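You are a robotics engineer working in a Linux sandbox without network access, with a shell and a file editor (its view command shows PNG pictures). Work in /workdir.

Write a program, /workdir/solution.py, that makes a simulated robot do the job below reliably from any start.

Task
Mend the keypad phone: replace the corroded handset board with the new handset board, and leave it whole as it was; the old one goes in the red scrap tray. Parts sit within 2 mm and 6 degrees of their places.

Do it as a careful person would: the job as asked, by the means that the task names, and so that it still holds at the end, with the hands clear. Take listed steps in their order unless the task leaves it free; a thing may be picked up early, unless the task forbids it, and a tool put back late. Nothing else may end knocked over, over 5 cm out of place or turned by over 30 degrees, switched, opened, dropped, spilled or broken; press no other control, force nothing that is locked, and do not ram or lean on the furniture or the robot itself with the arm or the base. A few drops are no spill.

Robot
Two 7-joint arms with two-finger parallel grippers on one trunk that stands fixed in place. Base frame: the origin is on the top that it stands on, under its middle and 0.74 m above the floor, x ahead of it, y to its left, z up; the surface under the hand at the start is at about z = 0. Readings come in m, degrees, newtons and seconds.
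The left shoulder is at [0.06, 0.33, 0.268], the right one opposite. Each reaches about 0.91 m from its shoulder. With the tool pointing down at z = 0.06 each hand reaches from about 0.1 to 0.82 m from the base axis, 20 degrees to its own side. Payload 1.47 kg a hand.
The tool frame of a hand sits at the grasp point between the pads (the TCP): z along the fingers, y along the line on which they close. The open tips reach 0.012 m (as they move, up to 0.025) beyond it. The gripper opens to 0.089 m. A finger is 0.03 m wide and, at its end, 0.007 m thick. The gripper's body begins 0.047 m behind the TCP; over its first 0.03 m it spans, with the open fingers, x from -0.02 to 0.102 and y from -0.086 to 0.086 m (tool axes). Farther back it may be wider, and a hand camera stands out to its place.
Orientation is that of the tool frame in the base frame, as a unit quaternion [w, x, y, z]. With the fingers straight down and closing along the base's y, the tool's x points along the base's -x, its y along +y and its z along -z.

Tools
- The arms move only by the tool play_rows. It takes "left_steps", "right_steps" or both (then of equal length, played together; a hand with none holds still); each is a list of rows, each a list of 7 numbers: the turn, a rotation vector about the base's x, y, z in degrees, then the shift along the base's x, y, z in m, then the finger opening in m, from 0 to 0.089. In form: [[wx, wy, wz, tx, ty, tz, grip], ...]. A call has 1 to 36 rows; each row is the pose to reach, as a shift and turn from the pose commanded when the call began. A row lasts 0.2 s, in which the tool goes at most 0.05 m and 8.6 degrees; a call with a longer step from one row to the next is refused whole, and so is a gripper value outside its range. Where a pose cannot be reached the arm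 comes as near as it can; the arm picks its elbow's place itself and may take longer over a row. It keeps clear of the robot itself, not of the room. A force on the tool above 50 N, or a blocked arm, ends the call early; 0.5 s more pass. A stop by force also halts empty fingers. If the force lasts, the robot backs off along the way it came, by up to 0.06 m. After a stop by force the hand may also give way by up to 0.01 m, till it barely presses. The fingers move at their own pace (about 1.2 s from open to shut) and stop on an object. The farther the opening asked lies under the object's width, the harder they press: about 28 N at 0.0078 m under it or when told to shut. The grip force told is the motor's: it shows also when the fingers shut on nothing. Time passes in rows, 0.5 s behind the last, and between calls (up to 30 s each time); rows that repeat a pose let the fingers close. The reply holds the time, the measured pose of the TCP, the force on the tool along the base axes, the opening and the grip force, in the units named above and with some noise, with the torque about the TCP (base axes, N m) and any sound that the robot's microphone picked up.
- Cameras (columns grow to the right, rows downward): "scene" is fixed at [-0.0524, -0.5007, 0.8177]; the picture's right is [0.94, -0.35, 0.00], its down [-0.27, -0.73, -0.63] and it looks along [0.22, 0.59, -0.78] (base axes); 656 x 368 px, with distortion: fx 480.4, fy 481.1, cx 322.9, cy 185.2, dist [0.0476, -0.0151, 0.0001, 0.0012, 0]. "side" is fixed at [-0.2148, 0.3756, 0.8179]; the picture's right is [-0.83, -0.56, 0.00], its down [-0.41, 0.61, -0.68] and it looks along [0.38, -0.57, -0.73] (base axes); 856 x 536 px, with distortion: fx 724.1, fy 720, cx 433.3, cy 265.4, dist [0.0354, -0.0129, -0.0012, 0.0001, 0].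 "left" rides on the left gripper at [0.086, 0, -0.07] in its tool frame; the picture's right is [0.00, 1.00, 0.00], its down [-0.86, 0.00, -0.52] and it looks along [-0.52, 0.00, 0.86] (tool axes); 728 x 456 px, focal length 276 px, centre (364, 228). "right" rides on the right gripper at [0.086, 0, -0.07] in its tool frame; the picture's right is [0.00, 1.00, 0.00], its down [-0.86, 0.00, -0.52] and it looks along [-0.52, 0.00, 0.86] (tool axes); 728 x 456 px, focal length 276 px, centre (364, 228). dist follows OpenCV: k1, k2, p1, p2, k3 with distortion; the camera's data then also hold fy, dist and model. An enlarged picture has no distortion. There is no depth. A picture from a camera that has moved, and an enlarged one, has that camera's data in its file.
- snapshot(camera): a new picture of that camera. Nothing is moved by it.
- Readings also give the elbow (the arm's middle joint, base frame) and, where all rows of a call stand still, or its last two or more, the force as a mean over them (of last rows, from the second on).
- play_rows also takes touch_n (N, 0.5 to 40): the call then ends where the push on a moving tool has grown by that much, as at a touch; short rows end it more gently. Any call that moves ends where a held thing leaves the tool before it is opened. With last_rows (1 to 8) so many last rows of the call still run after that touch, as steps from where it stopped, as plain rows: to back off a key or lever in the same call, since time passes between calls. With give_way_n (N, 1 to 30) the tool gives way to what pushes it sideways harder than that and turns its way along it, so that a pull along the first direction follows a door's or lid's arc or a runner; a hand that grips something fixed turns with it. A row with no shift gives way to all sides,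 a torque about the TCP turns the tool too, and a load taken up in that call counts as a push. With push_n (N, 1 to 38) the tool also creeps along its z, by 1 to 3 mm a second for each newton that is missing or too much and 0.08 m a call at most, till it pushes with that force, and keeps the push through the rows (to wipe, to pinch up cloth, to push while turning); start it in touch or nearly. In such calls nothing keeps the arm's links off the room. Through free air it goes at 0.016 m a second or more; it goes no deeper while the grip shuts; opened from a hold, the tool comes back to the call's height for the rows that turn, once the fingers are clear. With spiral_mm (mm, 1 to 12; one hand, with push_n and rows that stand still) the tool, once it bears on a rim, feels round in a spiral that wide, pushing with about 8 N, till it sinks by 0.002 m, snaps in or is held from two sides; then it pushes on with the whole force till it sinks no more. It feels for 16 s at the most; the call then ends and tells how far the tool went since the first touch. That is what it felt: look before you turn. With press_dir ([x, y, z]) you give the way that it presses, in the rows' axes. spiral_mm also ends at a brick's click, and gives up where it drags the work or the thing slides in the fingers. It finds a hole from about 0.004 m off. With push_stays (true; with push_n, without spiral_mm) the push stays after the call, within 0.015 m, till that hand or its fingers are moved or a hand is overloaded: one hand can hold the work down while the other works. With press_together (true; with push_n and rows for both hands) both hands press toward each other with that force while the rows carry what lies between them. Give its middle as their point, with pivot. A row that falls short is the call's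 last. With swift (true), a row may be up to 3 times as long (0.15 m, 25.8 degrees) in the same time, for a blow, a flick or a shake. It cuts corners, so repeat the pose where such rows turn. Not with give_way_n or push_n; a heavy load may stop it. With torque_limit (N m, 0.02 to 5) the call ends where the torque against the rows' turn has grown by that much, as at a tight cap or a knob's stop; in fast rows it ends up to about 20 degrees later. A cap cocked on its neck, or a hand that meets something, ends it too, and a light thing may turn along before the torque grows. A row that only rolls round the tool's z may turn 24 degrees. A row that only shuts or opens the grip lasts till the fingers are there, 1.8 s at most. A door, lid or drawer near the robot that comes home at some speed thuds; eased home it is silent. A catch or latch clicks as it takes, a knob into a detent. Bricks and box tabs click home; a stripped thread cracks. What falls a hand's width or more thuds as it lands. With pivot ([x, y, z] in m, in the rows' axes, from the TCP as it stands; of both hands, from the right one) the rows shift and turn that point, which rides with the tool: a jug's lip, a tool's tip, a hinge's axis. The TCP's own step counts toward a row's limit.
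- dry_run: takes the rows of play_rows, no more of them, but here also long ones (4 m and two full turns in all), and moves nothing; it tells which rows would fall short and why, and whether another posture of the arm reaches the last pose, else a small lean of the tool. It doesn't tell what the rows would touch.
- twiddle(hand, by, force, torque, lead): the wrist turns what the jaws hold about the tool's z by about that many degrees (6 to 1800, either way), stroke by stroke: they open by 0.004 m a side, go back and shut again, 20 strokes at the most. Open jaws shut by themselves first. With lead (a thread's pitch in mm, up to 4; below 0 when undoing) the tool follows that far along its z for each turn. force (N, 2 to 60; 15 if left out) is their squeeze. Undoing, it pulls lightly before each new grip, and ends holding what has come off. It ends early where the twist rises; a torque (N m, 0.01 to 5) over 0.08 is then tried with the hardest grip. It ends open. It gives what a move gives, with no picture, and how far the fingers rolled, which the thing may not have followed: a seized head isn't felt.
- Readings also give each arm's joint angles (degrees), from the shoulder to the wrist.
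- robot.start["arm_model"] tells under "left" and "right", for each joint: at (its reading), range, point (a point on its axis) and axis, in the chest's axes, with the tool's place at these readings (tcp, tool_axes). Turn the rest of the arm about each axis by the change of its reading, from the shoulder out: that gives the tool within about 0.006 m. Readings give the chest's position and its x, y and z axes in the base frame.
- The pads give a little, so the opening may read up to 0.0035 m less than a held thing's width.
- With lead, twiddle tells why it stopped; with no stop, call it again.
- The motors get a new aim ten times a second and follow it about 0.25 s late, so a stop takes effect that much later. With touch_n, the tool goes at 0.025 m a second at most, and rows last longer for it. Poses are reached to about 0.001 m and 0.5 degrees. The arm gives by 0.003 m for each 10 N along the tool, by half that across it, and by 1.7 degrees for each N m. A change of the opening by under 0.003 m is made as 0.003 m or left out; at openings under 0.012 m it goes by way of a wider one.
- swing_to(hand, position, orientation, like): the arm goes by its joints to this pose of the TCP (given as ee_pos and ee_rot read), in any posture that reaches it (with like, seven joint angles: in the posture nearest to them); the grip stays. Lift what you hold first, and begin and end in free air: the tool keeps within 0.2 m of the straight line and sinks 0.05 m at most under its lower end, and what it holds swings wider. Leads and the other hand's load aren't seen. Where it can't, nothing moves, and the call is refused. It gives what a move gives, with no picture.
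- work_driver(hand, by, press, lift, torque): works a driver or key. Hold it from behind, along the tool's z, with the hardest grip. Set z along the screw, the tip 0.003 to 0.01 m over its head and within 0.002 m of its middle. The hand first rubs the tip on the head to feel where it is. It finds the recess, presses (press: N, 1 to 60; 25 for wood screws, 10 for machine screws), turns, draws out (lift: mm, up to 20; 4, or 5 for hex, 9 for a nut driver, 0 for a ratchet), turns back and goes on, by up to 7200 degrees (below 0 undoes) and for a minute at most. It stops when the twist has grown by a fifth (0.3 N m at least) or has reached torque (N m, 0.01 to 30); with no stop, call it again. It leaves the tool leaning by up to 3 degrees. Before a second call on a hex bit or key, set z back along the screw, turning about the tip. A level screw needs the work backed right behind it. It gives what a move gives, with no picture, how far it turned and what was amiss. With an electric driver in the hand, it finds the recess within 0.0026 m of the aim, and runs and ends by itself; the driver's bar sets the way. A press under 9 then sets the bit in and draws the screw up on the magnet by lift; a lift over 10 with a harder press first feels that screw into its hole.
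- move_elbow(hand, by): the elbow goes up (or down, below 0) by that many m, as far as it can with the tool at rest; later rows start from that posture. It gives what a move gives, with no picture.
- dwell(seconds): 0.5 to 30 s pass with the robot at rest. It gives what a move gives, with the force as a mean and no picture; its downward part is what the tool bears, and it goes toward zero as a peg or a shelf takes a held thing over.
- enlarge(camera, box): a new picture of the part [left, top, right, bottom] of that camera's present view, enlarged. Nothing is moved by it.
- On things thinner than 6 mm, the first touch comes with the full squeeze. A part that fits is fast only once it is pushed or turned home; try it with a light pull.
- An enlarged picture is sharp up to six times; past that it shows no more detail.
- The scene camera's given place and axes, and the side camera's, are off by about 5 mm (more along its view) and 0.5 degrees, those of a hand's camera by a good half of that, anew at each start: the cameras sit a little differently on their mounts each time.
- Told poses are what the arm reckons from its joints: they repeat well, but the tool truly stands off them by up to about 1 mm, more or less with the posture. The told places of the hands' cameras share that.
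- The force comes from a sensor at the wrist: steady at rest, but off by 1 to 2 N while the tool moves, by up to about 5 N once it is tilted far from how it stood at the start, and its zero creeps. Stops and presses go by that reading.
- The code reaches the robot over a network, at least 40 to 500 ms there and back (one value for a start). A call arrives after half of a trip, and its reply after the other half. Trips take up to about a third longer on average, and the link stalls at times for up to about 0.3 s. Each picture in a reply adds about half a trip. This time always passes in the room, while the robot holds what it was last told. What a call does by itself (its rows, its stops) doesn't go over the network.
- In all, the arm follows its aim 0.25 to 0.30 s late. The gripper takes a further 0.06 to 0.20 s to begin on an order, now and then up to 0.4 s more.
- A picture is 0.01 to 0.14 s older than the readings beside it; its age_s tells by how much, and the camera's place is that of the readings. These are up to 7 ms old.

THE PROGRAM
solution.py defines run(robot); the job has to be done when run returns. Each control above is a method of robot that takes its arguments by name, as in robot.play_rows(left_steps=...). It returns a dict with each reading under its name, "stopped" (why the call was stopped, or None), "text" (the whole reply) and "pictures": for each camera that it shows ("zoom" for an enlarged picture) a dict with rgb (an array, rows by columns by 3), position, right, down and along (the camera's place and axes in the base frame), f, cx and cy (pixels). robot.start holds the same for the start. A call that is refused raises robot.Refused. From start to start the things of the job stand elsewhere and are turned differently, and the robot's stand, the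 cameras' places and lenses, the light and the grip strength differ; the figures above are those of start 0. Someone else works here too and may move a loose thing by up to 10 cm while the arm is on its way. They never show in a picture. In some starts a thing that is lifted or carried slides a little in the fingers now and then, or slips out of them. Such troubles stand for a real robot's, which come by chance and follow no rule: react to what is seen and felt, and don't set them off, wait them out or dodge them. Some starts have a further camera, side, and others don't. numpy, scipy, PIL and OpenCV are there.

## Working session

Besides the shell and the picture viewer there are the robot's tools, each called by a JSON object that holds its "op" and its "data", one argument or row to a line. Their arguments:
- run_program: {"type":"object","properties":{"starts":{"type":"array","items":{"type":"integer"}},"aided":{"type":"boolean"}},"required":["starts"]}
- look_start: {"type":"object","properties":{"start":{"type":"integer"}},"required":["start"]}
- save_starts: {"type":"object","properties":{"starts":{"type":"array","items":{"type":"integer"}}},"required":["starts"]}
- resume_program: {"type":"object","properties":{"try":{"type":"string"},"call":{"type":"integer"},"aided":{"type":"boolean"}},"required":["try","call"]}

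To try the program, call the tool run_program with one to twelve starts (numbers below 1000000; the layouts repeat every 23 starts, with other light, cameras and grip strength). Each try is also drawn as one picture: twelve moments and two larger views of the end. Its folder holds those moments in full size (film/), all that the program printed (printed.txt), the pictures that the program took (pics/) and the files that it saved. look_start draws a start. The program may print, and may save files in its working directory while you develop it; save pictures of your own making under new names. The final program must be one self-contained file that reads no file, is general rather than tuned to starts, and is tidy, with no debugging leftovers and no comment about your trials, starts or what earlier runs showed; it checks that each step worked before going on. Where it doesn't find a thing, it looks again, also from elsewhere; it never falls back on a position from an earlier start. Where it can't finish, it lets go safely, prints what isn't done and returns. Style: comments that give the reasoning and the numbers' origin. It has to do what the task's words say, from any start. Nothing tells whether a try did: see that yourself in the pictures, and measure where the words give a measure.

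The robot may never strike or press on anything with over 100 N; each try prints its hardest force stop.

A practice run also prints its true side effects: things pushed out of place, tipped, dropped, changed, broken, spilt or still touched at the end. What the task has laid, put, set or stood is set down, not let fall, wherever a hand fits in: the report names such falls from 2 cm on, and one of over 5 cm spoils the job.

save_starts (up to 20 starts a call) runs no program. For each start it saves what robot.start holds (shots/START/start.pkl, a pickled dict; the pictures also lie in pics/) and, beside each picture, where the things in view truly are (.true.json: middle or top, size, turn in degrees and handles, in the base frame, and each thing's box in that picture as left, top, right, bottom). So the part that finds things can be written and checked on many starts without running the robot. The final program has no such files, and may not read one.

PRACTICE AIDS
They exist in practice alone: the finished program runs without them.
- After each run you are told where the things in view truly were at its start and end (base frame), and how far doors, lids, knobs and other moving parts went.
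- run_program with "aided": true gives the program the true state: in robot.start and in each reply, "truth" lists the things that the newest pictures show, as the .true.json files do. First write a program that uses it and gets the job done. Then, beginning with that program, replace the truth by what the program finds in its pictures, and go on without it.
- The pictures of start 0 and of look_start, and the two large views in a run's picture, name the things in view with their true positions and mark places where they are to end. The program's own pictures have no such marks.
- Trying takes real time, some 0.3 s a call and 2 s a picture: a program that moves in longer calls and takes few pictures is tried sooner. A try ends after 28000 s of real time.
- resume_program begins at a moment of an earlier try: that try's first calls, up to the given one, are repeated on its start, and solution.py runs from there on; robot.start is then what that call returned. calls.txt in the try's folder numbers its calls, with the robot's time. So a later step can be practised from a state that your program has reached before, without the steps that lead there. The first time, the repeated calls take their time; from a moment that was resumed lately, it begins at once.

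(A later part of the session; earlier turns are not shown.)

```bash
cd /workdir; ls; ls dev; cat dev/core.py
```

```text
dev
pics
runs
shots
solution.py
start0
cal.py
cal0.pkl
cal1.pkl
cal2.pkl
cal2.py
cal3.pkl
cal3.py
calj0.pkl
calj1.pkl
calj2.pkl
calj3.pkl
core.py
e1.py
e10.py
e11.py
e12.py
e2.py
e3.py
e4.py
e5.py
e6.py
e7.py
e8.py
e9.py
kin.py
last.sh
lib.py
mk.sh
models.py
mont.py
rect.py
vis.py
vt.py
import cv2
import numpy as np
from scipy.spatial.transform import Rotation

inv = np.linalg.inv


# ---------------------------------------------------------------- poses (4 x 4, mm, degrees)

def pose(x=0.0, y=0.0, z=0.0, yaw=0.0, pitch=0.0, roll=0.0):
    matrix = np.eye(4)
    matrix[:3, :3] = Rotation.from_euler("ZYX", [yaw, pitch, roll], degrees=True).as_matrix()
    matrix[:3, 3] = x, y, z
    return matrix


def carry(frame, points):
    """Points given in a frame, in the axes that the frame itself is given in."""
    return np.asarray(points, float) @ frame[:3, :3].T + frame[:3, 3]


def turn_between(start, end):
    """The rotation vector, about the base's axes, that leads from one pose to another."""
    return Rotation.from_matrix(end[:3, :3] @ start[:3, :3].T).as_rotvec(degrees=True)


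def moved(frame, shift=(0, 0, 0), turn=(0, 0, 0)):
    """A pose shifted along and turned about the base's axes."""
    result = frame.copy()
    result[:3, :3] = Rotation.from_rotvec(turn, degrees=True).as_matrix() @ frame[:3, :3]
    result[:3, 3] += shift
    return result


def heading(frame):
    return np.degrees(np.arctan2(frame[1, 0], frame[0, 0]))


def tilt(frame):
    return np.degrees(np.arccos(np.clip(frame[2, 2], -1, 1)))


def level(frame):
    return pose(*frame[:3, 3], yaw=heading(frame))


# ---------------------------------------------------------------- what things look like
LIGHT = np.array([1, 1, 1]) / 3
DARK = -LIGHT
RED = np.array([1, -1, 0])
GREEN = np.array([-0.5, 1, -0.5])
AMBER = np.array([1, 0, -1])
OLIVE = np.array([0, 1, -1])

PROBE = np.dtype([("at", float, 3), ("along", float, 3), ("out", float, 3),
                  ("tint", float, 3), ("size", float), ("wall", float)])


def edge(start, end, out, tint, size, wall=0.0):
    start, end = np.array(start, float), np.array(end, float)
    count = int(np.clip(np.linalg.norm(end - start) / 4, 1, 10))
    step = (end - start) / count
    return np.array([(start + (i + 0.5) * step, 0.35 * step, out, tint, size, wall)
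                     for i in range(count)], PROBE)


def patch(x, y, z, length, width, tint, wall=0.0):
    middle, size = np.array([x, y, z]), min(length, width)
    sides = []
    for out, depth, span in (((1, 0, 0), length, width), ((0, 1, 0), width, length)):
        half = np.cross((0, 0, 1), out) * (span / 2 - size / 10)
        for out in (np.array(out), -np.array(out)):
            centre = middle + out * depth / 2
            sides.append(edge(centre - half, centre + half, out, tint, size, wall))
    return np.concatenate(sides)


class View:
    def __init__(self, picture, mount_error):
        self.rgb = cv2.GaussianBlur(picture["rgb"].astype(np.float32), (0, 0), 0.8)
        self.focal = picture["f"]
        self.centre = np.array([picture["cx"], picture["cy"]]) - 0.5
        told = pose(*np.multiply(picture["position"], 1000))
        told[:3, :3] = Rotation.from_matrix(
            np.transpose([picture["right"], picture["down"], picture["along"]])).as_matrix()
        self.camera = told @ mount_error

    def colours(self, points):
        local = carry(inv(self.camera), points)
        pixels = self.centre + self.focal * local[..., :2] / np.maximum(local[..., 2:], 1)
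        rows = pixels.reshape(-1, points.shape[-2], 2).astype(np.float32)
        return cv2.remap(self.rgb, rows, None, cv2.INTER_LINEAR,
                         borderValue=(np.nan,) * 3).reshape(points.shape)

    def pixel(self, frame):
        return np.linalg.norm(frame[:3, 3] - self.camera[:3, 3]) / self.focal

    def outline(self, probes, frame):
        """Where a wall faces the camera, the outline runs along its foot."""
        eye = carry(inv(frame), self.camera[:3, 3])
        facing = np.sum((eye - probes["at"]) * probes["out"], 1) * probes["wall"] > 0
        return probes["at"] - np.outer(facing * np.abs(probes["wall"]), (0, 0, 1))

    def candidates(self, probes, frame, span, swing, grain, count):
        probes = probes[probes["size"] >= 2 * grain]
        cell = grain / 1.5
        radius = np.hypot(*probes["at"][:, :2].T).max()
        top = probes["at"][:, 2].max()
        reach, margin = int(span / cell) + 1, int((radius + grain) / cell) + 2
        ticks = np.arange(-reach - margin, reach + margin + 1) * cell
        grid = np.stack(np.broadcast_arrays(ticks[:, None], ticks, top), -1)
        plan = cv2.GaussianBlur(self.colours(carry(frame, grid)), (0, 0), 0.6)
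        tints, which = np.unique(probes["tint"], axis=0, return_inverse=True)
        layers = [plan @ tint.astype(np.float32) for tint in tints]
        side = 2 * reach + 1
        steps = int(np.ceil(np.radians(swing) * radius / grain))
        found = []
        for yaw in np.linspace(-swing, swing, 2 * steps + 1):
            inner, outer = (np.rint(carry(pose(yaw=yaw), probes["at"] + way * grain * probes["out"])
                                    / cell).astype(int) + margin for way in (-1, 1))
            score = np.zeros((side, side), np.float32)
            for k, (a, b, _), (c, d, _) in zip(which.ravel(), inner, outer):
                step = layers[k][a:a + side, b:b + side] - layers[k][c:c + side, d:d + side]
                score += np.fmax(step, 0) ** 2 / (np.fmax(step, 0) ** 2 + 20 ** 2)
            score = cv2.GaussianBlur(score, (0, 0), 1)
            i, j = np.unravel_index(score.argmax(), score.shape)
            found.append((score[i, j] / len(probes), (i - reach) * cell, (j - reach) * cell, yaw))
        picked = []
        for score, x, y, yaw in sorted(found, reverse=True):
            if all(np.hypot(x - u, y - v) > 4 * grain or np.cos(np.radians(yaw - w)) < 0.8
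                   for _, u, v, w in picked):
                picked.append((score, x, y, yaw))
        return [(s, frame @ pose(x, y, 0, yaw)) for s, x, y, yaw in picked[:count]]

    def edge_offsets(self, probes, frame, reach):
        at = carry(frame, self.outline(probes, frame))
        along, out = probes["along"] @ frame[:3, :3].T, probes["out"] @ frame[:3, :3].T
        gap = max(reach / 4, 1.5 * self.pixel(frame))
        offsets = np.linspace(-reach, reach, 33)
        lines = at[:, None] + np.linspace(-1, 1, 7)[:, None] * along[:, None]
        inner, outer = (np.einsum("pasc,pc->ps", self.colours(
            lines[:, :, None] + (offsets + way * gap)[:, None] * out[:, None, None]),
            probes["tint"]) / 7 for way in (-1, 1))
        steps = np.nan_to_num(inner - outer)
        peak, where = steps.max(1), steps.argmax(1)
        weight = np.fmax(steps - 0.7 * peak[:, None], 0) * (
            np.abs(offsets - offsets[where, None]) < 2 * gap)
        offset = weight @ offsets / (weight.sum(1) + 1e-9)
        return at, along, out, offset, (peak > 8) & (where > 0) & (where < 32)

    def fit(self, probes, guess, grain, lean=3.0, swing=10.0):
        frame = guess
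        eye = self.camera[:3, 3]
        for reach in np.geomspace(1.5 * grain, max(0.4, 2 * self.pixel(guess)), 5)[[0, 1, 2, 3, 4, 4]]:
            used = probes[probes["size"] >= 4 / 3 * reach]
            at, along, out, offset, seen = self.edge_offsets(used, frame, reach)
            normal = np.cross(at + offset[:, None] * out - eye, along)
            normal /= np.linalg.norm(normal, axis=1, keepdims=True)
            effect = np.hstack([normal, np.radians(np.cross(at - frame[:3, 3], normal))])
            error = offset * np.sum(normal * out, 1)
            prior = np.diag((reach / 4 / np.array([20, 20, 20, lean, lean, swing])) ** 2)
            back = np.r_[guess[:3, 3] - frame[:3, 3], turn_between(frame, guess)]
            change = np.zeros(6)
            for scale in np.array([1, 0.5, 0.25, 0.25, 0.25]) * reach:
                weighted = effect.T * seen / (1 + ((effect @ change - error) / scale) ** 2)
                change = np.linalg.solve(weighted @ effect + prior, weighted @ error + prior @ back)
            frame = moved(frame, change[:3], change[3:])
        self.res = np.where(seen, (error - effect @ change) / np.sum(normal * out, 1), np.nan); self.used = used
        return frame, np.mean(seen & (np.abs(effect @ change - error) < reach / 2))
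```

```bash
cd /workdir; cat dev/models.py; echo ------; cat dev/vt.py; echo ------; cat /tmp/t.py; echo -----; cat dev/lib.py; echo ----; cat dev/mk.sh dev/last.sh dev/mont.py
```

```text
def fingers(opening):
    h, z = opening / 2, tip_reach(opening)
    return np.concatenate([probe for s in (1, -1) for probe in (
        edge((16, s * (h + 7), z - 4), (16, s * (h + 7), z - 17), (0, s, 0), DARK, 7),
        edge((16, s * (h + 3), z - 1), (16, s * (h + 6), z - 1), (0.7071, 0, 0.7071), DARK, 7),
        edge((10, s * h, z - 1), (-10, s * h, z - 1), (0, -s, 0), DARK, 7),
        edge((-15, s * h, z - 7), (-15, s * h, z - 23), (0, -s, 0), DARK, 7))])
def tip_reach(w): return 12+np.sqrt(55**2-(w/2-8.985)**2)-42.039
M={}
M['cover']=[patch(0,0,7,114,48,RED,7),patch(23.5,0,7,35,32,-RED,-1.5),patch(-27,0,7,42,34,-RED,-1.5)]
M['keypad']=[patch(16.6,11.3,7,7,10,GREEN,2),patch(16.6,-11.3,7,7,10,RED,2)]+[patch(x,y,7,4.4,3,DARK) for x,y in [(8.1,0),(8.1,-11.3),(-0.3,11.3),(-0.3,0),(-0.3,-11.3),(-8.7,11.3),(-8.7,0),(-8.7,-11.3),(-17.1,0),(8.1,11.3)]]
M['display']=[patch(2.7,0,4,34.8,32.6,DARK),patch(-18.9,0,4,5.2,21.6,AMBER)]
M['capsule']=[patch(0,0,4,6,14,AMBER)]+[patch(x,y,4,0.9,0.9,DARK) for x in(-1.2,1.2) for y in(-5,-3,-1,1,3,5)]
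M['new']=[patch(0,0,1,108,42,GREEN,1),patch(10.8,-1.05,1,8.64,18.9,LIGHT),patch(25.92,3.15,1,12.96,14.7,-GREEN)]+[patch(x,y,1,5,5,LIGHT) for x in(-44,-36,-28,-20,-10) for y in (-12,0,12)]
M['old']=[patch(0,0,1,108,42,OLIVE,1)]
------
import sys,pickle,time; sys.path.insert(0,'/workdir/dev')
from core import *
np.set_printoptions(precision=2,suppress=True,linewidth=220)
def load(f): return pickle.load(open(f,'rb'))
def un(T): return np.r_[T[:3,3],Rotation.from_matrix(T[:3,:3]).as_euler('ZYX',degrees=True)]
MOUNT=pose(86.2,0,-70.3)@pose(pitch=-31.13)@pose(yaw=90)
def draw(v,probes,T,name=None,hx=None,res=0.08,z=None):
    r=np.abs(probes['at'][:,:2]).max(0)+4; z=probes['at'][:,2].max() if z is None else z
    xs=np.arange(-r[0],r[0],res); ys=np.arange(r[1],-r[1],-res); X,Y=np.meshgrid(xs,ys)
    im=np.nan_to_num(v.colours(carry(T,np.stack([X,Y,X*0+z],-1)))).astype(np.uint8)[:,:,::-1].copy()
    for x in np.arange(-(r[0]//5)*5,r[0],5): c=int((x+r[0])/res); im[::8,min(c,len(xs)-1)]=(0,255,255); cv2.putText(im,f'{x:.0f}',(c+2,10),0,0.35,(255,255,0))
    for y in np.arange(-(r[1]//5)*5,r[1],5): c=int((r[1]-y)/res); im[min(c,len(ys)-1),::8]=(0,255,255); cv2.putText(im,f'{y:.0f}',(0,c-2),0,0.35,(255,255,0))
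    for p in probes:
        a,b=[(int((q[0]+r[0])/res),int((r[1]-q[1])/res)) for q in (p['at']-p['along'],p['at']+p['along'])]; cv2.line(im,a,b,(255,0,255),1)
    if name: cv2.imwrite(name,im)
    return im
------
import sys; sys.path.insert(0,'/workdir/dev')
from vt import *
exec(open('/workdir/dev/models.py').read())
def fix(s):
    x=load(f'/workdir/dev/calj{s}.pkl'); return pose(*x)
def report(name,res,parts):
    res=np.array(res); i=0
    print(name)
    for p in parts:
        r=res[:,i:i+len(p)]; i+=len(p); o=[]
        for d in ((1,0,0),(-1,0,0),(0,1,0),(0,-1,0)):
            m=p['out']@d>0.5; o.append('%5.2f±%4.2f(%2d%%)'%(np.nanmedian(r[:,m]),np.nanstd(r[:,m]),100*np.isfinite(r[:,m]).mean()))
        print('   ',p['at'].mean(0),*o)
def test(name,cases,grain=2):
    P=np.concatenate(M[name]); res=[]
    for f,s,G in cases:
        v=View(load('/workdir/runs/'+f+'.pkl'),fix(s) if s is not None else np.eye(4))
        c=v.candidates(P,G,10,15,grain,3); T,q=v.fit(P,c[0][1],grain); print(name,f,[round(float(a),2) for a,_ in c],un(T),round(q,2)); res.append(v.res)
    report(name,res,M[name])
import warnings; warnings.simplefilter('ignore')
if __name__=='__main__':
  test('cover',[(f'008_start{s}/z{k:02d}',s,pose(190,0,26)) for s in range(4) for k in (0,1,6,10)]+[('006_start0/cov_0',0,pose(185,214,7))])
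  test('keypad',[(f'008_start{s}/z{k:02d}',s,pose(163,0,27)) for s in range(4) for k in (1,6)]+[('006_start0/in_3',0,pose(163,0,27)),('006_start0/in_0',0,pose(163,0,27)),('007_start0/key_h_0',0,pose(163,0,54)),('007_start0/key_r_0',0,pose(124,139,14))])
  test('display',[('006_start0/in_2',0,pose(211,0,27)),('006_start0/in_0',0,pose(211,0,27)),('007_start0/dis_g_0',0,pose(211,0,27)),('007_start0/dis_h_0',0,pose(211,0,55)),('007_start0/dis_r_0',0,pose(200,140,14))])
  test('capsule',[('006_start0/in_1',0,pose(239,0,27)),('006_start0/in2_0',0,pose(239,0,27)),('007_start0/cap_g_0',0,pose(239,0,27)),('007_start0/cap_h_0',0,pose(239,0,57)),('007_start0/cap_r_0',0,pose(260,140,14))])
  test('new',[('014_start0/nb_a_0',None,pose(108,-139,14,-8)),('014_start0/nb_b_0',None,pose(108,-139,14,-8)),('014_start0/nb_h_0',None,pose(106,-142,42,-8)),('014_start0/nb_j_0',None,pose(190,0,30)),('014_start0/nb_k_0',None,pose(190,0,26))])
  test('old',[('007_start0/old_0',0,pose(190,0,26)),('011_start0/ob_a_0',0,pose(190,0,26)),('014_start0/L0_0',None,pose(190,0,26)),('014_start0/L1_0',None,pose(190,0,26)),('014_start0/ob_a_0',None,pose(190,0,26)),('014_start0/ob_h_0',None,pose(190,0,52)),('014_start0/tray_b_0',None,pose(271,-211,6,-84))])
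-----
import numpy as np, cv2, pickle
from scipy.spatial.transform import Rotation as Rot
def q2R(q): return Rot.from_quat([q[1],q[2],q[3],q[0]])
def R2q(r):
    x,y,z,w=r.as_quat(); return [float(w),float(x),float(y),float(z)]
DOWN=q2R([0,0,1,0])
def ori(yaw=0,pitch=0,roll=0):
    return Rot.from_euler('z',yaw,degrees=True)*Rot.from_euler('y',pitch,degrees=True)*Rot.from_euler('x',roll,degrees=True)*DOWN
class Arm:
    def __init__(s,robot,side):
        s.r=robot; s.side=side; st=robot.start; s.last=st
        s.p=np.array(st[side+'_ee_pos']); s.R=q2R(st[side+'_ee_rot']); s.g=min(0.089,st[side+'_grip_width'])
    def show(s,o,tag=''):
        k=s.side
        print(tag,k,'t',o['clock'],'p',o[k+'_ee_pos'],'q',o[k+'_ee_rot'],'F',o[k+'_contact_force'],'T',o[k+'_torque'],'w',o[k+'_grip_width'],o[k+'_finger_force'],'J',o[k+'_joint angles'],'stop',o['stopped'])
        extra=[l for l in o['text'].split('\n') if not l.startswith(('left_','right_','clock','chest'))]
        if extra: print('    ',extra)
    def sync(s,o):
        s.p=np.array(o[s.side+'_ee_pos']); s.R=q2R(o[s.side+'_ee_rot'])
    def go(s,p=None,R=None,g=None,step=0.03,ang=7,hold=0,tag='',**kw):
        p=s.p.copy() if p is None else np.array(p,float); R=s.R if R is None else R
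        if g is not None: s.g=g
        d=p-s.p; w=(R*s.R.inv()).as_rotvec(degrees=True)
        n=int(max(1,np.ceil(np.linalg.norm(d)/step),np.ceil(np.linalg.norm(w)/ang)))
        if n+hold>36:
            s.go(s.p+d/2,Rot.from_rotvec(w/2,degrees=True)*s.R,step=step,ang=ang,tag=tag,**kw)
            return s.go(p,R,step=step,ang=ang,hold=hold,tag=tag,**kw)
        rows=[[*(w*min(i,n)/n),*(d*min(i,n)/n),s.g] for i in range(1,n+1+hold)]
        o=s.r.play_rows(**{s.side+'_steps':[[float(x) for x in r] for r in rows]},**kw)
        s.last=o; s.show(o,tag)
        if o['stopped']: s.sync(o)
        else: s.p=p; s.R=R
        return o
    def by(s,d,**kw): return s.go(s.p+np.array(d),**kw)
def save(name,pic):
    cv2.imwrite(name+'.png',pic['rgb'][:,:,::-1])
    pickle.dump(pic,open(name+'.pkl','wb'))
def zoom(robot,cam,box,name):
    o=robot.enlarge(camera=cam,box=[int(b) for b in box]); save(name,o['pictures']['zoom']); return o['pictures']['zoom']
def snap(robot,cam,name):
    o=robot.snapshot(camera=cam); save(name,o['pictures'][cam]); return o['pictures'][cam]
def proj(pic,P):
    d=np.asarray(P,float)-np.array(pic['position'])
    z=d@np.array(pic['along'])
    return np.stack([pic['cx']+pic['f']*(d@np.array(pic['right']))/z, pic['cy']+pic.get('fy',pic['f'])*(d@np.array(pic['down']))/z],-1)
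def zoom_at(robot,cam,pic,P,half,name):
    u,v=proj(pic,P); H,W=pic['rgb'].shape[:2]
    hh=half*H/W
    return zoom(robot,cam,[max(0,u-half),max(0,v-hh),min(W,u+half),min(H,v+hh)],name)
def tip(w): return 0.012+np.sqrt(0.055**2-(w/2-0.008985)**2)-0.042039
def truth(o,names=('cover','keypad','display','capsule','handset')):
    t=o.get('truth')
    if not t: return
    for x in (t['things'] if isinstance(t,dict) else t):
        if any(n in x['name'] for n in names) and 'rest' not in x['name']: print('   T',{k:v for k,v in x.items() if k!='box'})
def look(robot,name,targets=(),cam='right'):
    o=robot.snapshot(camera=cam); p=o['pictures'][cam]; save(name,p); truth(o)
    for i,(P,half) in enumerate(targets): zoom_at(robot,cam,p,P,half,f'{name}_{i}')
    return p
_log=open('log.txt','w')
def print(*a):
    _log.write(' '.join(str(x) for x in a)+'\n'); _log.flush()
def _show(s,o,tag=''):
    k=s.side
    if not tag and not o['stopped']: return
    e=(q2R(o[k+'_ee_rot'])*ori(180).inv()).as_rotvec(degrees=True).round(2).tolist()
    print(tag,o['clock'],o[k+'_ee_pos'],e,'F',o[k+'_contact_force'],'T',o[k+'_torque'],'w',o[k+'_grip_width'],o[k+'_finger_force'],(o['stopped'] or '')[:60])
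    extra=[l for l in o['text'].split('\n') if not l.startswith(('left_','right_','clock','chest','stopped')) and 'joints allow' not in l]
    if extra: print('    ',extra)
Arm.show=_show
def truth(o,names=('cover','keypad','display','capsule','handset')):
    t=o.get('truth')
    if not t: return
    print('  T',' | '.join(f"{x['name'][:9]} {x['centre']} {x['yaw']} {x['tilt']}" for x in (t['things'] if isinstance(t,dict) else t) if any(n in x['name'] for n in names) and 'rest' not in x['name']))
----
#!/bin/bash
cat /workdir/dev/lib.py "$1" > /workdir/solution.py
#!/bin/bash
ls -d /workdir/runs/* | tail -1
import sys,cv2,numpy as np
# usage: mont.py out cols [-r] [-s scale] files...
a=sys.argv[1:]; out=a.pop(0); cols=int(a.pop(0)); rot=False; sc=1
while a[0].startswith('-'):
    o=a.pop(0)
    if o=='-r': rot=True
    if o=='-s': sc=float(a.pop(0))
ims=[]
for f in a:
    im=cv2.imread(f)
    if im is None: print('missing',f); continue
    if rot: im=im[::-1,::-1].copy()
    if sc!=1: im=cv2.resize(im,None,fx=sc,fy=sc,interpolation=cv2.INTER_AREA if sc<1 else cv2.INTER_CUBIC)
    cv2.putText(im,'/'.join(f.split('/')[-2:]),(4,14),0,0.45,(0,255,255),1); ims.append(im)
h=max(i.shape[0] for i in ims); w=max(i.shape[1] for i in ims)
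rows=(len(ims)+cols-1)//cols
M=np.zeros((rows*h,cols*w,3),np.uint8)
for k,i in enumerate(ims): M[k//cols*h:k//cols*h+i.shape[0],k%cols*w:k%cols*w+i.shape[1]]=i
cv2.imwrite(out,M)
```

View /workdir/start0/pics/000_scene.png

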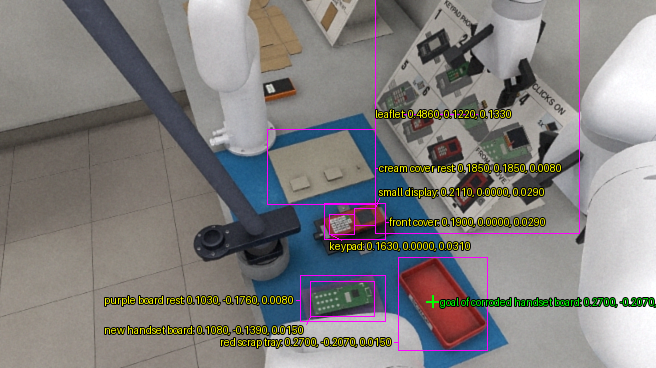

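```bash
cd /workdir; cat dev/e12.py; echo; echo -----; ls runs; ls runs/014_start0; cat runs/014_start0/log.txt | cut -c1-260
```

```text
def Q(yaw=0,pitch=0): return Rot.from_euler('z',yaw,degrees=True)*Rot.from_euler('y',pitch,degrees=True)*ori(180)
def tcp(p,R,w): return np.array(p)-R.apply([0,0,tip(w)])
def low(A,w):
    o=A.last; R=q2R(o[A.side+'_ee_rot']); P=[np.array(o[A.side+'_ee_pos'])+R.apply([a,0,tip(w)]) for a in(.015,-.015)]
    return min(P,key=lambda p:p[2]).round(4).tolist()
def settle(A,p,Rt,tol=0.0003,n=6):
    p=np.array(p); A.go(p,Rt)
    for i in range(n):
        e=p-np.array(A.last[A.side+'_ee_pos'])
        if np.abs(e[:2]).max()<tol: break
        A.go(p+[0.003*np.cos(i*2.4),0.003*np.sin(i*2.4),0.003],Rt); A.go(p,Rt)
    print('settle',i,(e*1000).round(1))
def lk(robot,A,name,targets):
    p=look(robot,name,targets,A.side); o=A.last
    R=q2R(o[A.side+'_ee_rot']); print('mount',(R.inv().apply(np.array(p['position'])-o[A.side+'_ee_pos'])*1000).round(2),R.inv().apply(p['along']).round(4), o[A.side+'_joint angles'])
    pickle.dump({k:v for k,v in o.items() if k!='pictures'},open(name+'_o.pkl','wb'))
def run(robot):
    R=Arm(robot,'right'); R.g=0.089; R.p=np.array([0.18,0,0.085]); R.R=ori(180)
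    R.go([0.2,-0.02,0.22]); R.go([0.3,-0.35,0.36])
    L=Arm(robot,'left')
    o=robot.swing_to(hand='left',position=[0.2,0.02,0.22],orientation=R2q(ori(180)),like=[66,-20,0,145,0,55,66]); L.sync(o); L.last=o; print(o['left_joint angles'])
    L.go([0.19,0,0.16],ori(180),g=0.089); lk(robot,L,'L0',[([0.19,0,0.027],140)])
    L.go([0.18,0,0.085]); lk(robot,L,'L1',[([0.195,0,0.027],200)])
    P=12; Y=0.0; w=0.045; R0=Q(0,P)
    L.go(tcp([0.186,Y,0.05],R0,w),R0,g=w); settle(L,tcp([0.186,Y,0.033],R0,w),R0)
    lk(robot,L,'ob_a',[([0.21,0,0.027],200)])
    L.by([0,0,-0.011],step=0.0005,touch_n=1.5,tag='old touch'); print('low',low(L,w))
    L.by([0,0,0.0008],tag='back')
    o=L.go(g=0.038,hold=2,tag='grip'); print('low',low(L,0.042))
    lk(robot,L,'ob_g',[([0.22,0,0.027],200)])
    if not 0.040<o['left_grip_width']<0.044: return
    seat=np.array(o['left_ee_pos']); zl=low(L,0.042)[2]
    L.by([0,0,0.006],step=0.001,touch_n=5,tag='lift'); L.by([0,0,0.02],tag='lift')
    lk(robot,L,'ob_h',[([0.22,0,0.053],200)])
    R1=Q(-84,P)
    L.go(tcp([0.27,-0.207,0.05],R1,0.042),R1,tag='tray')
    lk(robot,L,'tray_a',[])
    L.go(tcp([0.27,-0.207,0.015],R1,0.042),tag='tray')
    L.by([0,0,-0.009],step=0.0007,touch_n=1.5,tag='tray touch'); print('low',low(L,0.042))
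    L.go(g=0.05,hold=1,tag='open'); L.by([0,0,0.07])
    lk(robot,L,'tray_b',[([0.27,-0.207,0.008],200)])
    R2=Q(-8,P); c=np.array([0.108,-0.139,0]); ex=Rot.from_euler('z',-8,degrees=True).apply([1,0,0])
    L.go(c+[0,0,0.11],Q(-8,0),g=0.089,tag='new')
    lk(robot,L,'nb_a',[(c+[0,0,0.015],150)])
    L.go(c+[-0.015,0,0.08],tag='new')
    lk(robot,L,'nb_b',[(c+[0,0,0.015],190),(c+0.035*ex+[0,0,0.015],90),(c-0.03*ex+[0,0,0.015],70)])
    L.go(tcp(c-0.004*ex+[0,0,0.025],R2,0.052),R2,g=0.052,tag='new')
    lk(robot,L,'nb_c',[(c+0.025*ex+[0,0,0.015],200)])
    L.go(tcp(c-0.004*ex+[0,0,zl-0.012+0.0005+0.015*np.sin(np.radians(P))],R2,0.042),step=0.001,touch_n=1.5,tag='new')
    o=L.go(g=0.038,hold=2,tag='grip'); print('low',low(L,0.042))
    lk(robot,L,'nb_g',[(c+0.025*ex+[0,0,0.015],200)])
    L.by([0,0,0.03],tag='lift')
    lk(robot,L,'nb_h',[(c+0.025*ex+[0,0,0.045],200)])
    L.go(seat+[0,0,0.018],R0)
    settle(L,seat+[0,0,0.006],R0)
    lk(robot,L,'nb_i',[([0.22,0,0.03],200)])
    L.by([0,0,-0.009],step=0.0005,touch_n=2,tag='in touch'); print('low',low(L,0.042))
    lk(robot,L,'nb_j',[([0.22,0,0.03],200)])
    L.go(g=0.046,hold=1,tag='open'); L.by([0,0,0.03]); L.go([0.18,0,0.085],ori(180),g=0.089)
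    lk(robot,L,'nb_k',[([0.195,0,0.027],200),([0.235,0,0.027],80),([0.15,0,0.027],70)])

-----
003_start0
004_start0
005_start0
006_start0
007_start0
008_start0
008_start1
008_start2
008_start3
009_start0
010_start0
011_start0
012_start0
013_start0
014_start0
L0.pkl
L0.png
L0_0.pkl
L0_0.png
L0_o.pkl
L1.pkl
L1.png
L1_0.pkl
L1_0.png
L1_o.pkl
calls.txt
film
film.png
log.txt
nb_a.pkl
nb_a.png
nb_a_0.pkl
nb_a_0.png
nb_a_o.pkl
nb_b.pkl
nb_b.png
nb_b_0.pkl
nb_b_0.png
nb_b_1.pkl
nb_b_1.png
nb_b_2.pkl
nb_b_2.png
nb_b_o.pkl
nb_c.pkl
nb_c.png
nb_c_0.pkl
nb_c_0.png
nb_c_o.pkl
nb_g.pkl
nb_g.png
nb_g_0.pkl
nb_g_0.png
nb_g_o.pkl
nb_h.pkl
nb_h.png
nb_h_0.pkl
nb_h_0.png
nb_h_o.pkl
nb_i.pkl
nb_i.png
nb_i_0.pkl
nb_i_0.png
nb_i_o.pkl
nb_j.pkl
nb_j.png
nb_j_0.pkl
nb_j_0.png
nb_j_o.pkl
nb_k.pkl
nb_k.png
nb_k_0.pkl
nb_k_0.png
nb_k_1.pkl
nb_k_1.png
nb_k_2.pkl
nb_k_2.png
nb_k_o.pkl
ob_a.pkl
ob_a.png
ob_a_0.pkl
ob_a_0.png
ob_a_o.pkl
ob_g.pkl
ob_g.png
ob_g_0.pkl
ob_g_0.png
ob_g_o.pkl
ob_h.pkl
ob_h.png
ob_h_0.pkl
ob_h_0.png
ob_h_o.pkl
pics
printed.txt
solution.py
tray_a.pkl
tray_a.png
tray_a_o.pkl
tray_b.pkl
tray_b.png
tray_b_0.pkl
tray_b_0.png
tray_b_o.pkl
[63.1, -24.9, 2.3, 142.3, 1.0, 62.5, 64.7]
  T new hands [0.108, -0.139, 0.015] -98.0 0 | keypad [0.124, 0.139, 0.017] -90.0 0 | small dis [0.2, 0.14, 0.016] -90.0 0 | receiver  [0.26, 0.14, 0.016] -90.0 0 | front cov [0.185, 0.214, 0.01] -90.0 0 | corroded  [0.19, 0.0, 0.027] -90.0 0
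mount [ 85.84   0.49 -69.03] [-0.5186  0.0017  0.855 ] [63.5, -17.1, 5.1, 146.2, 1.8, 50.9, 67.1]
  T new hands [0.108, -0.139, 0.015] -98.0 0 | keypad [0.124, 0.139, 0.017] -90.0 0 | small dis [0.2, 0.14, 0.016] -90.0 0 | receiver  [0.26, 0.14, 0.016] -90.0 0 | front cov [0.185, 0.214, 0.01] -90.0 0 | corroded  [0.19, 0.0, 0.027] -90.0 0
mount [ 87.24  -0.11 -68.83] [-0.5186  0.0017  0.855 ] [63.1, -7.8, 7.2, 152.0, 1.5, 35.8, 68.9]
settle 5 [0.2 0.  0.2]
  T new hands [0.108, -0.139, 0.015] -98.0 0 | keypad [0.124, 0.139, 0.017] -90.0 0 | small dis [0.2, 0.14, 0.016] -90.0 0 | receiver  [0.26, 0.14, 0.016] -90.0 0 | front cov [0.185, 0.214, 0.01] -90.0 0 | corroded  [0.19, 0.0, 0.027] -90.0 0
mount [ 86.38   0.47 -69.57] [-5.179e-01 -7.000e-04  8.554e-01] [61.4, 1.3, 2.5, 147.4, 17.5, 37.9, 49.6]
old touch 233.4 [0.1905, -0.0001, 0.0483] [0.11, 11.93, 0.23] F [0.0, 0.0, 0.4] T [0.05, 0.0, 0.02] w 0.0455 0.3 stopped in row 18 (left hand): the force on the tool changed
low [0.2004, -0.0, 0.0224]
back 234.5 [0.1904, -0.0003, 0.0492] [0.11, 11.93, 0.23] F [-0.1, -0.3, -0.3] T [0.05, -0.01, 0.01] w 0.0452 0.1 
grip 236.3 [0.1904, -0.0003, 0.0492] [0.11, 11.93, 0.23] F [0.0, -0.2, -0.1] T [0.04, 0.0, 0.02] w 0.042 17.4 
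low [0.2002, -0.0002, 0.023]
  T new hands [0.108, -0.139, 0.015] -98.0 0 | keypad [0.124, 0.139, 0.017] -90.0 0 | small dis [0.2, 0.14, 0.016] -90.0 0 | receiver  [0.26, 0.14, 0.016] -90.0 0 | front cov [0.185, 0.214, 0.01] -90.0 0 | corroded  [0.19, 0.0, 0.027] -90.0 0
mount [ 86.59   0.25 -70.02] [-5.176e-01  7.000e-04  8.556e-01] [61.4, 2.4, 2.7, 147.5, 17.9, 36.8, 49.3]
lift 239.8 [0.1906, -0.0, 0.0554] [0.0, 11.93, 0.23] F [0.0, -0.2, 0.0] T [0.03, 0.0, 0.01] w 0.042 18.4 
lift 240.9 [0.1909, -0.0002, 0.0749] [0.11, 11.93, 0.23] F [0.0, -0.4, -0.4] T [0.07, 0.01, 0.0] w 0.042 18.2 
  T new hands [0.108, -0.139, 0.015] -98.0 0 | keypad [0.124, 0.139, 0.017] -90.0 0 | small dis [0.2, 0.14, 0.016] -90.0 0 | receiver  [0.26, 0.14, 0.016] -90.0 0 | front cov [0.185, 0.214, 0.01] -90.0 0 | corroded  [0.19, 0.0, 0.053] -90.0 0
mount [ 86.24   0.25 -69.74] [-0.5178  0.001   0.8555] [60.9, -1.8, 2.7, 146.8, 16.3, 41.5, 50.9]
tray 245.8 [0.2703, -0.2118, 0.0727] [8.94, 9.94, -83.95] F [0.0, -0.3, -0.5] T [0.06, 0.01, 0.02] w 0.042 18.4 
  T new hands [0.108, -0.139, 0.015] -98.0 0 | keypad [0.124, 0.139, 0.017] -90.0 0 | small dis [0.2, 0.14, 0.016] -90.0 0 | receiver  [0.26, 0.14, 0.016] -90.0 0 | front cov [0.185, 0.214, 0.01] -90.0 0 | corroded  [0.27, -0.211, 0.051] -174.0 0
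mount [ 86.16  -0.31 -70.09] [-0.5156  0.0017  0.8568] [62.1, 40.9, 10.4, 83.4, -10.3, 68.4, -8.7]
tray 247.8 [0.2712, -0.2126, 0.0384] [8.93, 9.81, -83.88] F [0.0, -0.2, 0.0] T [0.03, -0.01, 0.02] w 0.042 18.2 
tray touch 250.8 [0.2709, -0.2119, 0.0325] [8.93, 9.93, -83.87] F [0.0, -0.1, 0.3] T [0.01, -0.02, 0.02] w 0.042 18.1 stopped in row 11 (left hand): the force on the tool changed
low [0.2719, -0.2215, 0.0062]
open 252.6 [0.2709, -0.2119, 0.0325] [8.93, 9.93, -83.87] F [-0.1, 0.0, -0.1] T [0.02, 0.0, 0.02] w 0.0499 0.0 
  T new hands [0.108, -0.139, 0.015] -98.0 0 | keypad [0.124, 0.139, 0.017] -90.0 0 | small dis [0.2, 0.14, 0.016] -90.0 0 | receiver  [0.26, 0.14, 0.016] -90.0 0 | front cov [0.185, 0.214, 0.01] -90.0 0 | corroded  [0.271, -0.211, 0.007] -174.0 0
mount [ 8.638e+01 -6.000e-02 -6.936e+01] [-0.5172  0.0018  0.8559] [61.9, 40.7, 10.8, 82.9, -10.4, 69.1, -8.5]
new 258.8 [0.1075, -0.1393, 0.0847] [-0.11, 0.0, -7.8] F [-0.2, 0.0, -0.4] T [0.01, -0.02, 0.02] w 0.0887 0.1 
  T new hands [0.108, -0.139, 0.015] -98.0 0 | keypad [0.124, 0.139, 0.017] -90.0 0 | small dis [0.2, 0.14, 0.016] -90.0 0 | receiver  [0.26, 0.14, 0.016] -90.0 0 | front cov [0.185, 0.214, 0.01] -90.0 0 | corroded  [0.271, -0.211, 0.007] -174.0 0
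mount [ 8.670e+01  8.000e-02 -6.989e+01] [-0.5184  0.0009  0.8551] [78.1, 12.5, 6.1, 127.2, -1.9, 40.2, 77.8]
new 261.4 [0.0925, -0.1391, 0.0549] [-0.11, 0.0, -7.91] F [-0.1, 0.1, -0.2] T [0.0, -0.01, 0.02] w 0.0887 0.1 
  T new hands [0.108, -0.139, 0.015] -98.0 0 | keypad [0.124, 0.139, 0.017] -90.0 0 | small dis [0.2, 0.14, 0.016] -90.0 0 | receiver  [0.26, 0.14, 0.016] -90.0 0 | front cov [0.185, 0.214, 0.01] -90.0 0 | corroded  [0.271, -0.211, 0.007] -174.0 0
mount [ 8.631e+01 -4.000e-02 -7.009e+01] [-0.5183  0.0011  0.8552] [79.4, 16.2, 6.6, 128.3, -3.1, 35.6, 80.3]
new 265.1 [0.106, -0.1421, 0.0315] [0.69, 11.95, -8.16] F [-4.7, 4.8, 19.3] T [0.29, -0.09, 0.05] w 0.0545 6.6 
  T new hands [0.108, -0.139, 0.015] -98.0 0 | keypad [0.124, 0.139, 0.017] -90.0 0 | small dis [0.2, 0.14, 0.016] -90.0 0 | receiver  [0.26, 0.14, 0.016] -90.0 0 | front cov [0.185, 0.214, 0.01] -90.0 0 | corroded  [0.271, -0.211, 0.007] -174.0 0
mount [ 86.33   0.39 -69.9 ] [-5.164e-01 -6.000e-04  8.564e-01] [69.3, 22.3, 11.6, 124.1, 11.3, 38.3, 62.8]
new 267.7 [0.1063, -0.142, 0.0322] [0.8, 11.84, -8.16] F [0.1, 1.8, 3.1] T [0.02, -0.02, 0.03] w 0.0516 0.6 stopped in row 2 (left hand): the force on the tool changed 
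grip 269.8 [0.1066, -0.1428, 0.0335] [0.8, 11.84, -8.16] F [0.7, 0.3, 4.4] T [0.03, -0.06, 0.01] w 0.042 11.1 
low [0.1163, -0.1442, 0.0073]
  T new hands [0.107, -0.143, 0.015] -98.0 0 | keypad [0.124, 0.139, 0.017] -90.0 0 | small dis [0.2, 0.14, 0.016] -90.0 0 | receiver  [0.26, 0.14, 0.016] -90.0 0 | front cov [0.185, 0.214, 0.01] -90.0 0 | corroded  [0.271, -0.211, 0.007] -174.0 0
mount [ 8.641e+01  6.000e-02 -6.984e+01] [-5.168e-01  6.000e-04  8.561e-01] [69.3, 22.1, 11.6, 124.0, 11.1, 38.6, 63.0]
lift 272.7 [0.1055, -0.1415, 0.0611] [0.8, 11.84, -8.16] F [0.0, -0.2, -0.3] T [0.03, 0.02, 0.02] w 0.042 16.5 
  T new hands [0.106, -0.142, 0.043] -98.0 0 | keypad [0.124, 0.139, 0.017] -90.0 0 | small dis [0.2, 0.14, 0.016] -90.0 0 | receiver  [0.26, 0.14, 0.016] -90.0 0 | front cov [0.185, 0.214, 0.01] -90.0 0 | corroded  [0.271, -0.211, 0.007] -174.0 0
mount [ 86.86   0.3  -69.83] [-5.189e-01  6.000e-04  8.548e-01] [68.9, 18.3, 11.9, 123.8, 11.3, 42.5, 63.5]
settle 5 [ 0.4 -0.5  1. ]
  T new hands [0.19, 0.0, 0.036] -90.0 0 | keypad [0.124, 0.139, 0.017] -90.0 0 | small dis [0.2, 0.14, 0.016] -90.0 0 | receiver  [0.26, 0.14, 0.016] -90.0 0 | front cov [0.185, 0.214, 0.01] -90.0 0 | corroded  [0.271, -0.211, 0.007] -174.0 0
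mount [ 8.675e+01 -7.000e-02 -6.975e+01] [-5.174e-01  5.000e-04  8.558e-01] [57.1, 1.5, 7.1, 147.6, 17.3, 37.5, 49.6]
in touch 296.0 [0.1899, -0.0004, 0.0489] [0.0, 11.82, -0.23] F [0.2, -0.1, 0.0] T [0.01, 0.05, 0.03] w 0.042 16.7 stopped in row 14 (left hand): the force on the tool changed
low [0.1997, -0.0004, 0.0227]
  T new hands [0.191, -0.001, 0.031] -90.0 0 | keypad [0.124, 0.139, 0.017] -90.0 0 | small dis [0.2, 0.14, 0.016] -90.0 0 | receiver  [0.26, 0.14, 0.016] -90.0 0 | front cov [0.185, 0.214, 0.01] -90.0 0 | corroded  [0.271, -0.211, 0.007] -174.0 0
mount [ 86.81   0.13 -69.97] [-0.5174  0.0011  0.8558] [57.1, 2.4, 7.1, 147.6, 17.5, 36.5, 49.4]
open 298.9 [0.1899, -0.0005, 0.0488] [0.0, 11.82, -0.23] F [0.1, 0.0, -0.2] T [0.0, 0.03, 0.03] w 0.0461 0.0 
  T new hands [0.19, 0.0, 0.027] -90.0 0 | keypad [0.124, 0.139, 0.017] -90.0 0 | small dis [0.2, 0.14, 0.016] -90.0 0 | receiver  [0.26, 0.14, 0.016] -90.0 0 | front cov [0.185, 0.214, 0.01] -90.0 0 | corroded  [0.271, -0.211, 0.007] -174.0 0
mount [ 86.76   0.6  -69.87] [-0.5188 -0.0011  0.8548] [57.8, -7.9, 12.5, 152.2, 3.3, 35.5, 67.8]
```

```bash
cd /workdir; cat dev/e4.py dev/e5.py; echo; cat runs/007_start0/printed.txt | cut -c1-200 | head -60; ls runs/007_start0
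```

```text
def run(robot):
    R=Arm(robot,'right'); R.g=0.040; R.p=np.array([0.19,0,0.0774]); R.R=ori(180)
    R.go([0.19,0,0.09]); R.go([0.185,0.215,0.09]); R.go([0.185,0.215,0.037])
    R.by([0,0,-0.01],step=0.0007,touch_n=2,tag='touch')
    R.go(g=0.06,hold=1,tag='open'); R.go([0.185,0.215,0.09],ori(180))
    look(robot,'cov',[([0.185,0.215,0.015],150)])
    R.go([0.16,0,0.09],g=0.089)
    look(robot,'in',[([0.19,0,0.03],190),([0.235,0,0.03],61),([0.21,0,0.03],90),([0.163,0,0.03],70)])
    R.go([0.2,0,0.065])
    look(robot,'in2',[([0.235,0,0.03],61),([0.21,0.015,0.03],61),([0.19,0.015,0.03],61),([0.145,0.015,0.03],61)])
    R.go([0.19,0.0,0.11],ori(270,0))
    R.go([0.19,0.02,0.075],ori(270,-25))
    look(robot,'sd',[([0.19,0,0.03],150),([0.235,0,0.03],61),([0.19,0.015,0.03],61),([0.145,0.015,0.03],61)])
    R.go([0.19,0.0,0.11],ori(270,0))
    R.go([0.19,0.0,0.11],ori(180,0))
Y0=0.0008
def settle(R,p,n=2):
    for i in range(n):
        o=R.last; e=np.array(p)-np.array(o['right_ee_pos'])
        w=ori(180)*q2R(o['right_ee_rot']).inv()
        R.go(R.p+e,w*R.R,tag='settle')
def pick(robot,R,name,x,w,op,ztip,half):
    R.go([x,Y0,0.075],ori(180),g=w+op)
    R.go([x,Y0,ztip+tip(w+op)+0.004]); settle(R,[x,Y0,ztip+tip(w+op)+0.004],1)
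    o=R.by([0,0,-0.009],step=0.0005,touch_n=1.5,tag=name+' touch')
    print('tip z',o['right_ee_pos'][2]-tip(w+op))
    R.by([0,0,tip(w)-tip(w+op)+0.0005],tag='back')
    R.go(g=w-0.004,hold=2,tag='grip')
    look(robot,name+'_g',[([x,0,0.03],half)])
    R.by([0,0,0.004],step=0.001,tag='lift'); R.by([0,0,0.025],tag='lift')
    look(robot,name+'_h',[([x,0,0.06],half)])
def put(robot,R,name,x,y,w,op,zt,half):
    R.go([x,y,0.08]); R.go([x,y,zt+tip(w)+0.004])
    o=R.by([0,0,-0.009],step=0.0005,touch_n=1.5,tag=name+' put')
    R.go(g=w+op,hold=1,tag='open'); R.go([x,y,0.08],ori(180))
    look(robot,name+'_r',[([x,y,0.016],half)])
def run(robot):
    R=Arm(robot,'right'); R.g=0.089; R.p=np.array([0.19,0,0.11]); R.R=ori(180)
    pick(robot,R,'key',0.163,0.037,0.008,0.028,100)
    put(robot,R,'key',0.125,0.14,0.037,0.008,0.015,80)
    pick(robot,R,'dis',0.211,0.036,0.008,0.029,100)
    put(robot,R,'dis',0.2,0.14,0.036,0.008,0.016,80)
    pick(robot,R,'cap',0.239,0.014,0.006,0.029,61)
    put(robot,R,'cap',0.26,0.14,0.014,0.006,0.016,61)
    R.go([0.18,0,0.085],g=0.089)
    look(robot,'old',[([0.195,0,0.027],200)])
    pick(robot,R,'brd',0.19,0.042,0.010,0.025,170)

brd_g.pkl
brd_g.png
brd_g_0.pkl
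brd_g_0.png
brd_h.pkl
brd_h.png
brd_h_0.pkl
brd_h_0.png
calls.txt
cap_g.pkl
cap_g.png
cap_g_0.pkl
cap_g_0.png
cap_h.pkl
cap_h.png
cap_h_0.pkl
cap_h_0.png
cap_r.pkl
cap_r.png
cap_r_0.pkl
cap_r_0.png
dis_g.pkl
dis_g.png
dis_g_0.pkl
dis_g_0.png
dis_h.pkl
dis_h.png
dis_h_0.pkl
dis_h_0.png
dis_r.pkl
dis_r.png
dis_r_0.pkl
dis_r_0.png
film
film.png
key_g.pkl
key_g.png
key_g_0.pkl
key_g_0.png
key_h.pkl
key_h.png
key_h_0.pkl
key_h_0.png
key_r.pkl
key_r.png
key_r_0.pkl
key_r_0.png
log.txt
old.pkl
old.png
old_0.pkl
old_0.png
pics
printed.txt
solution.py
```

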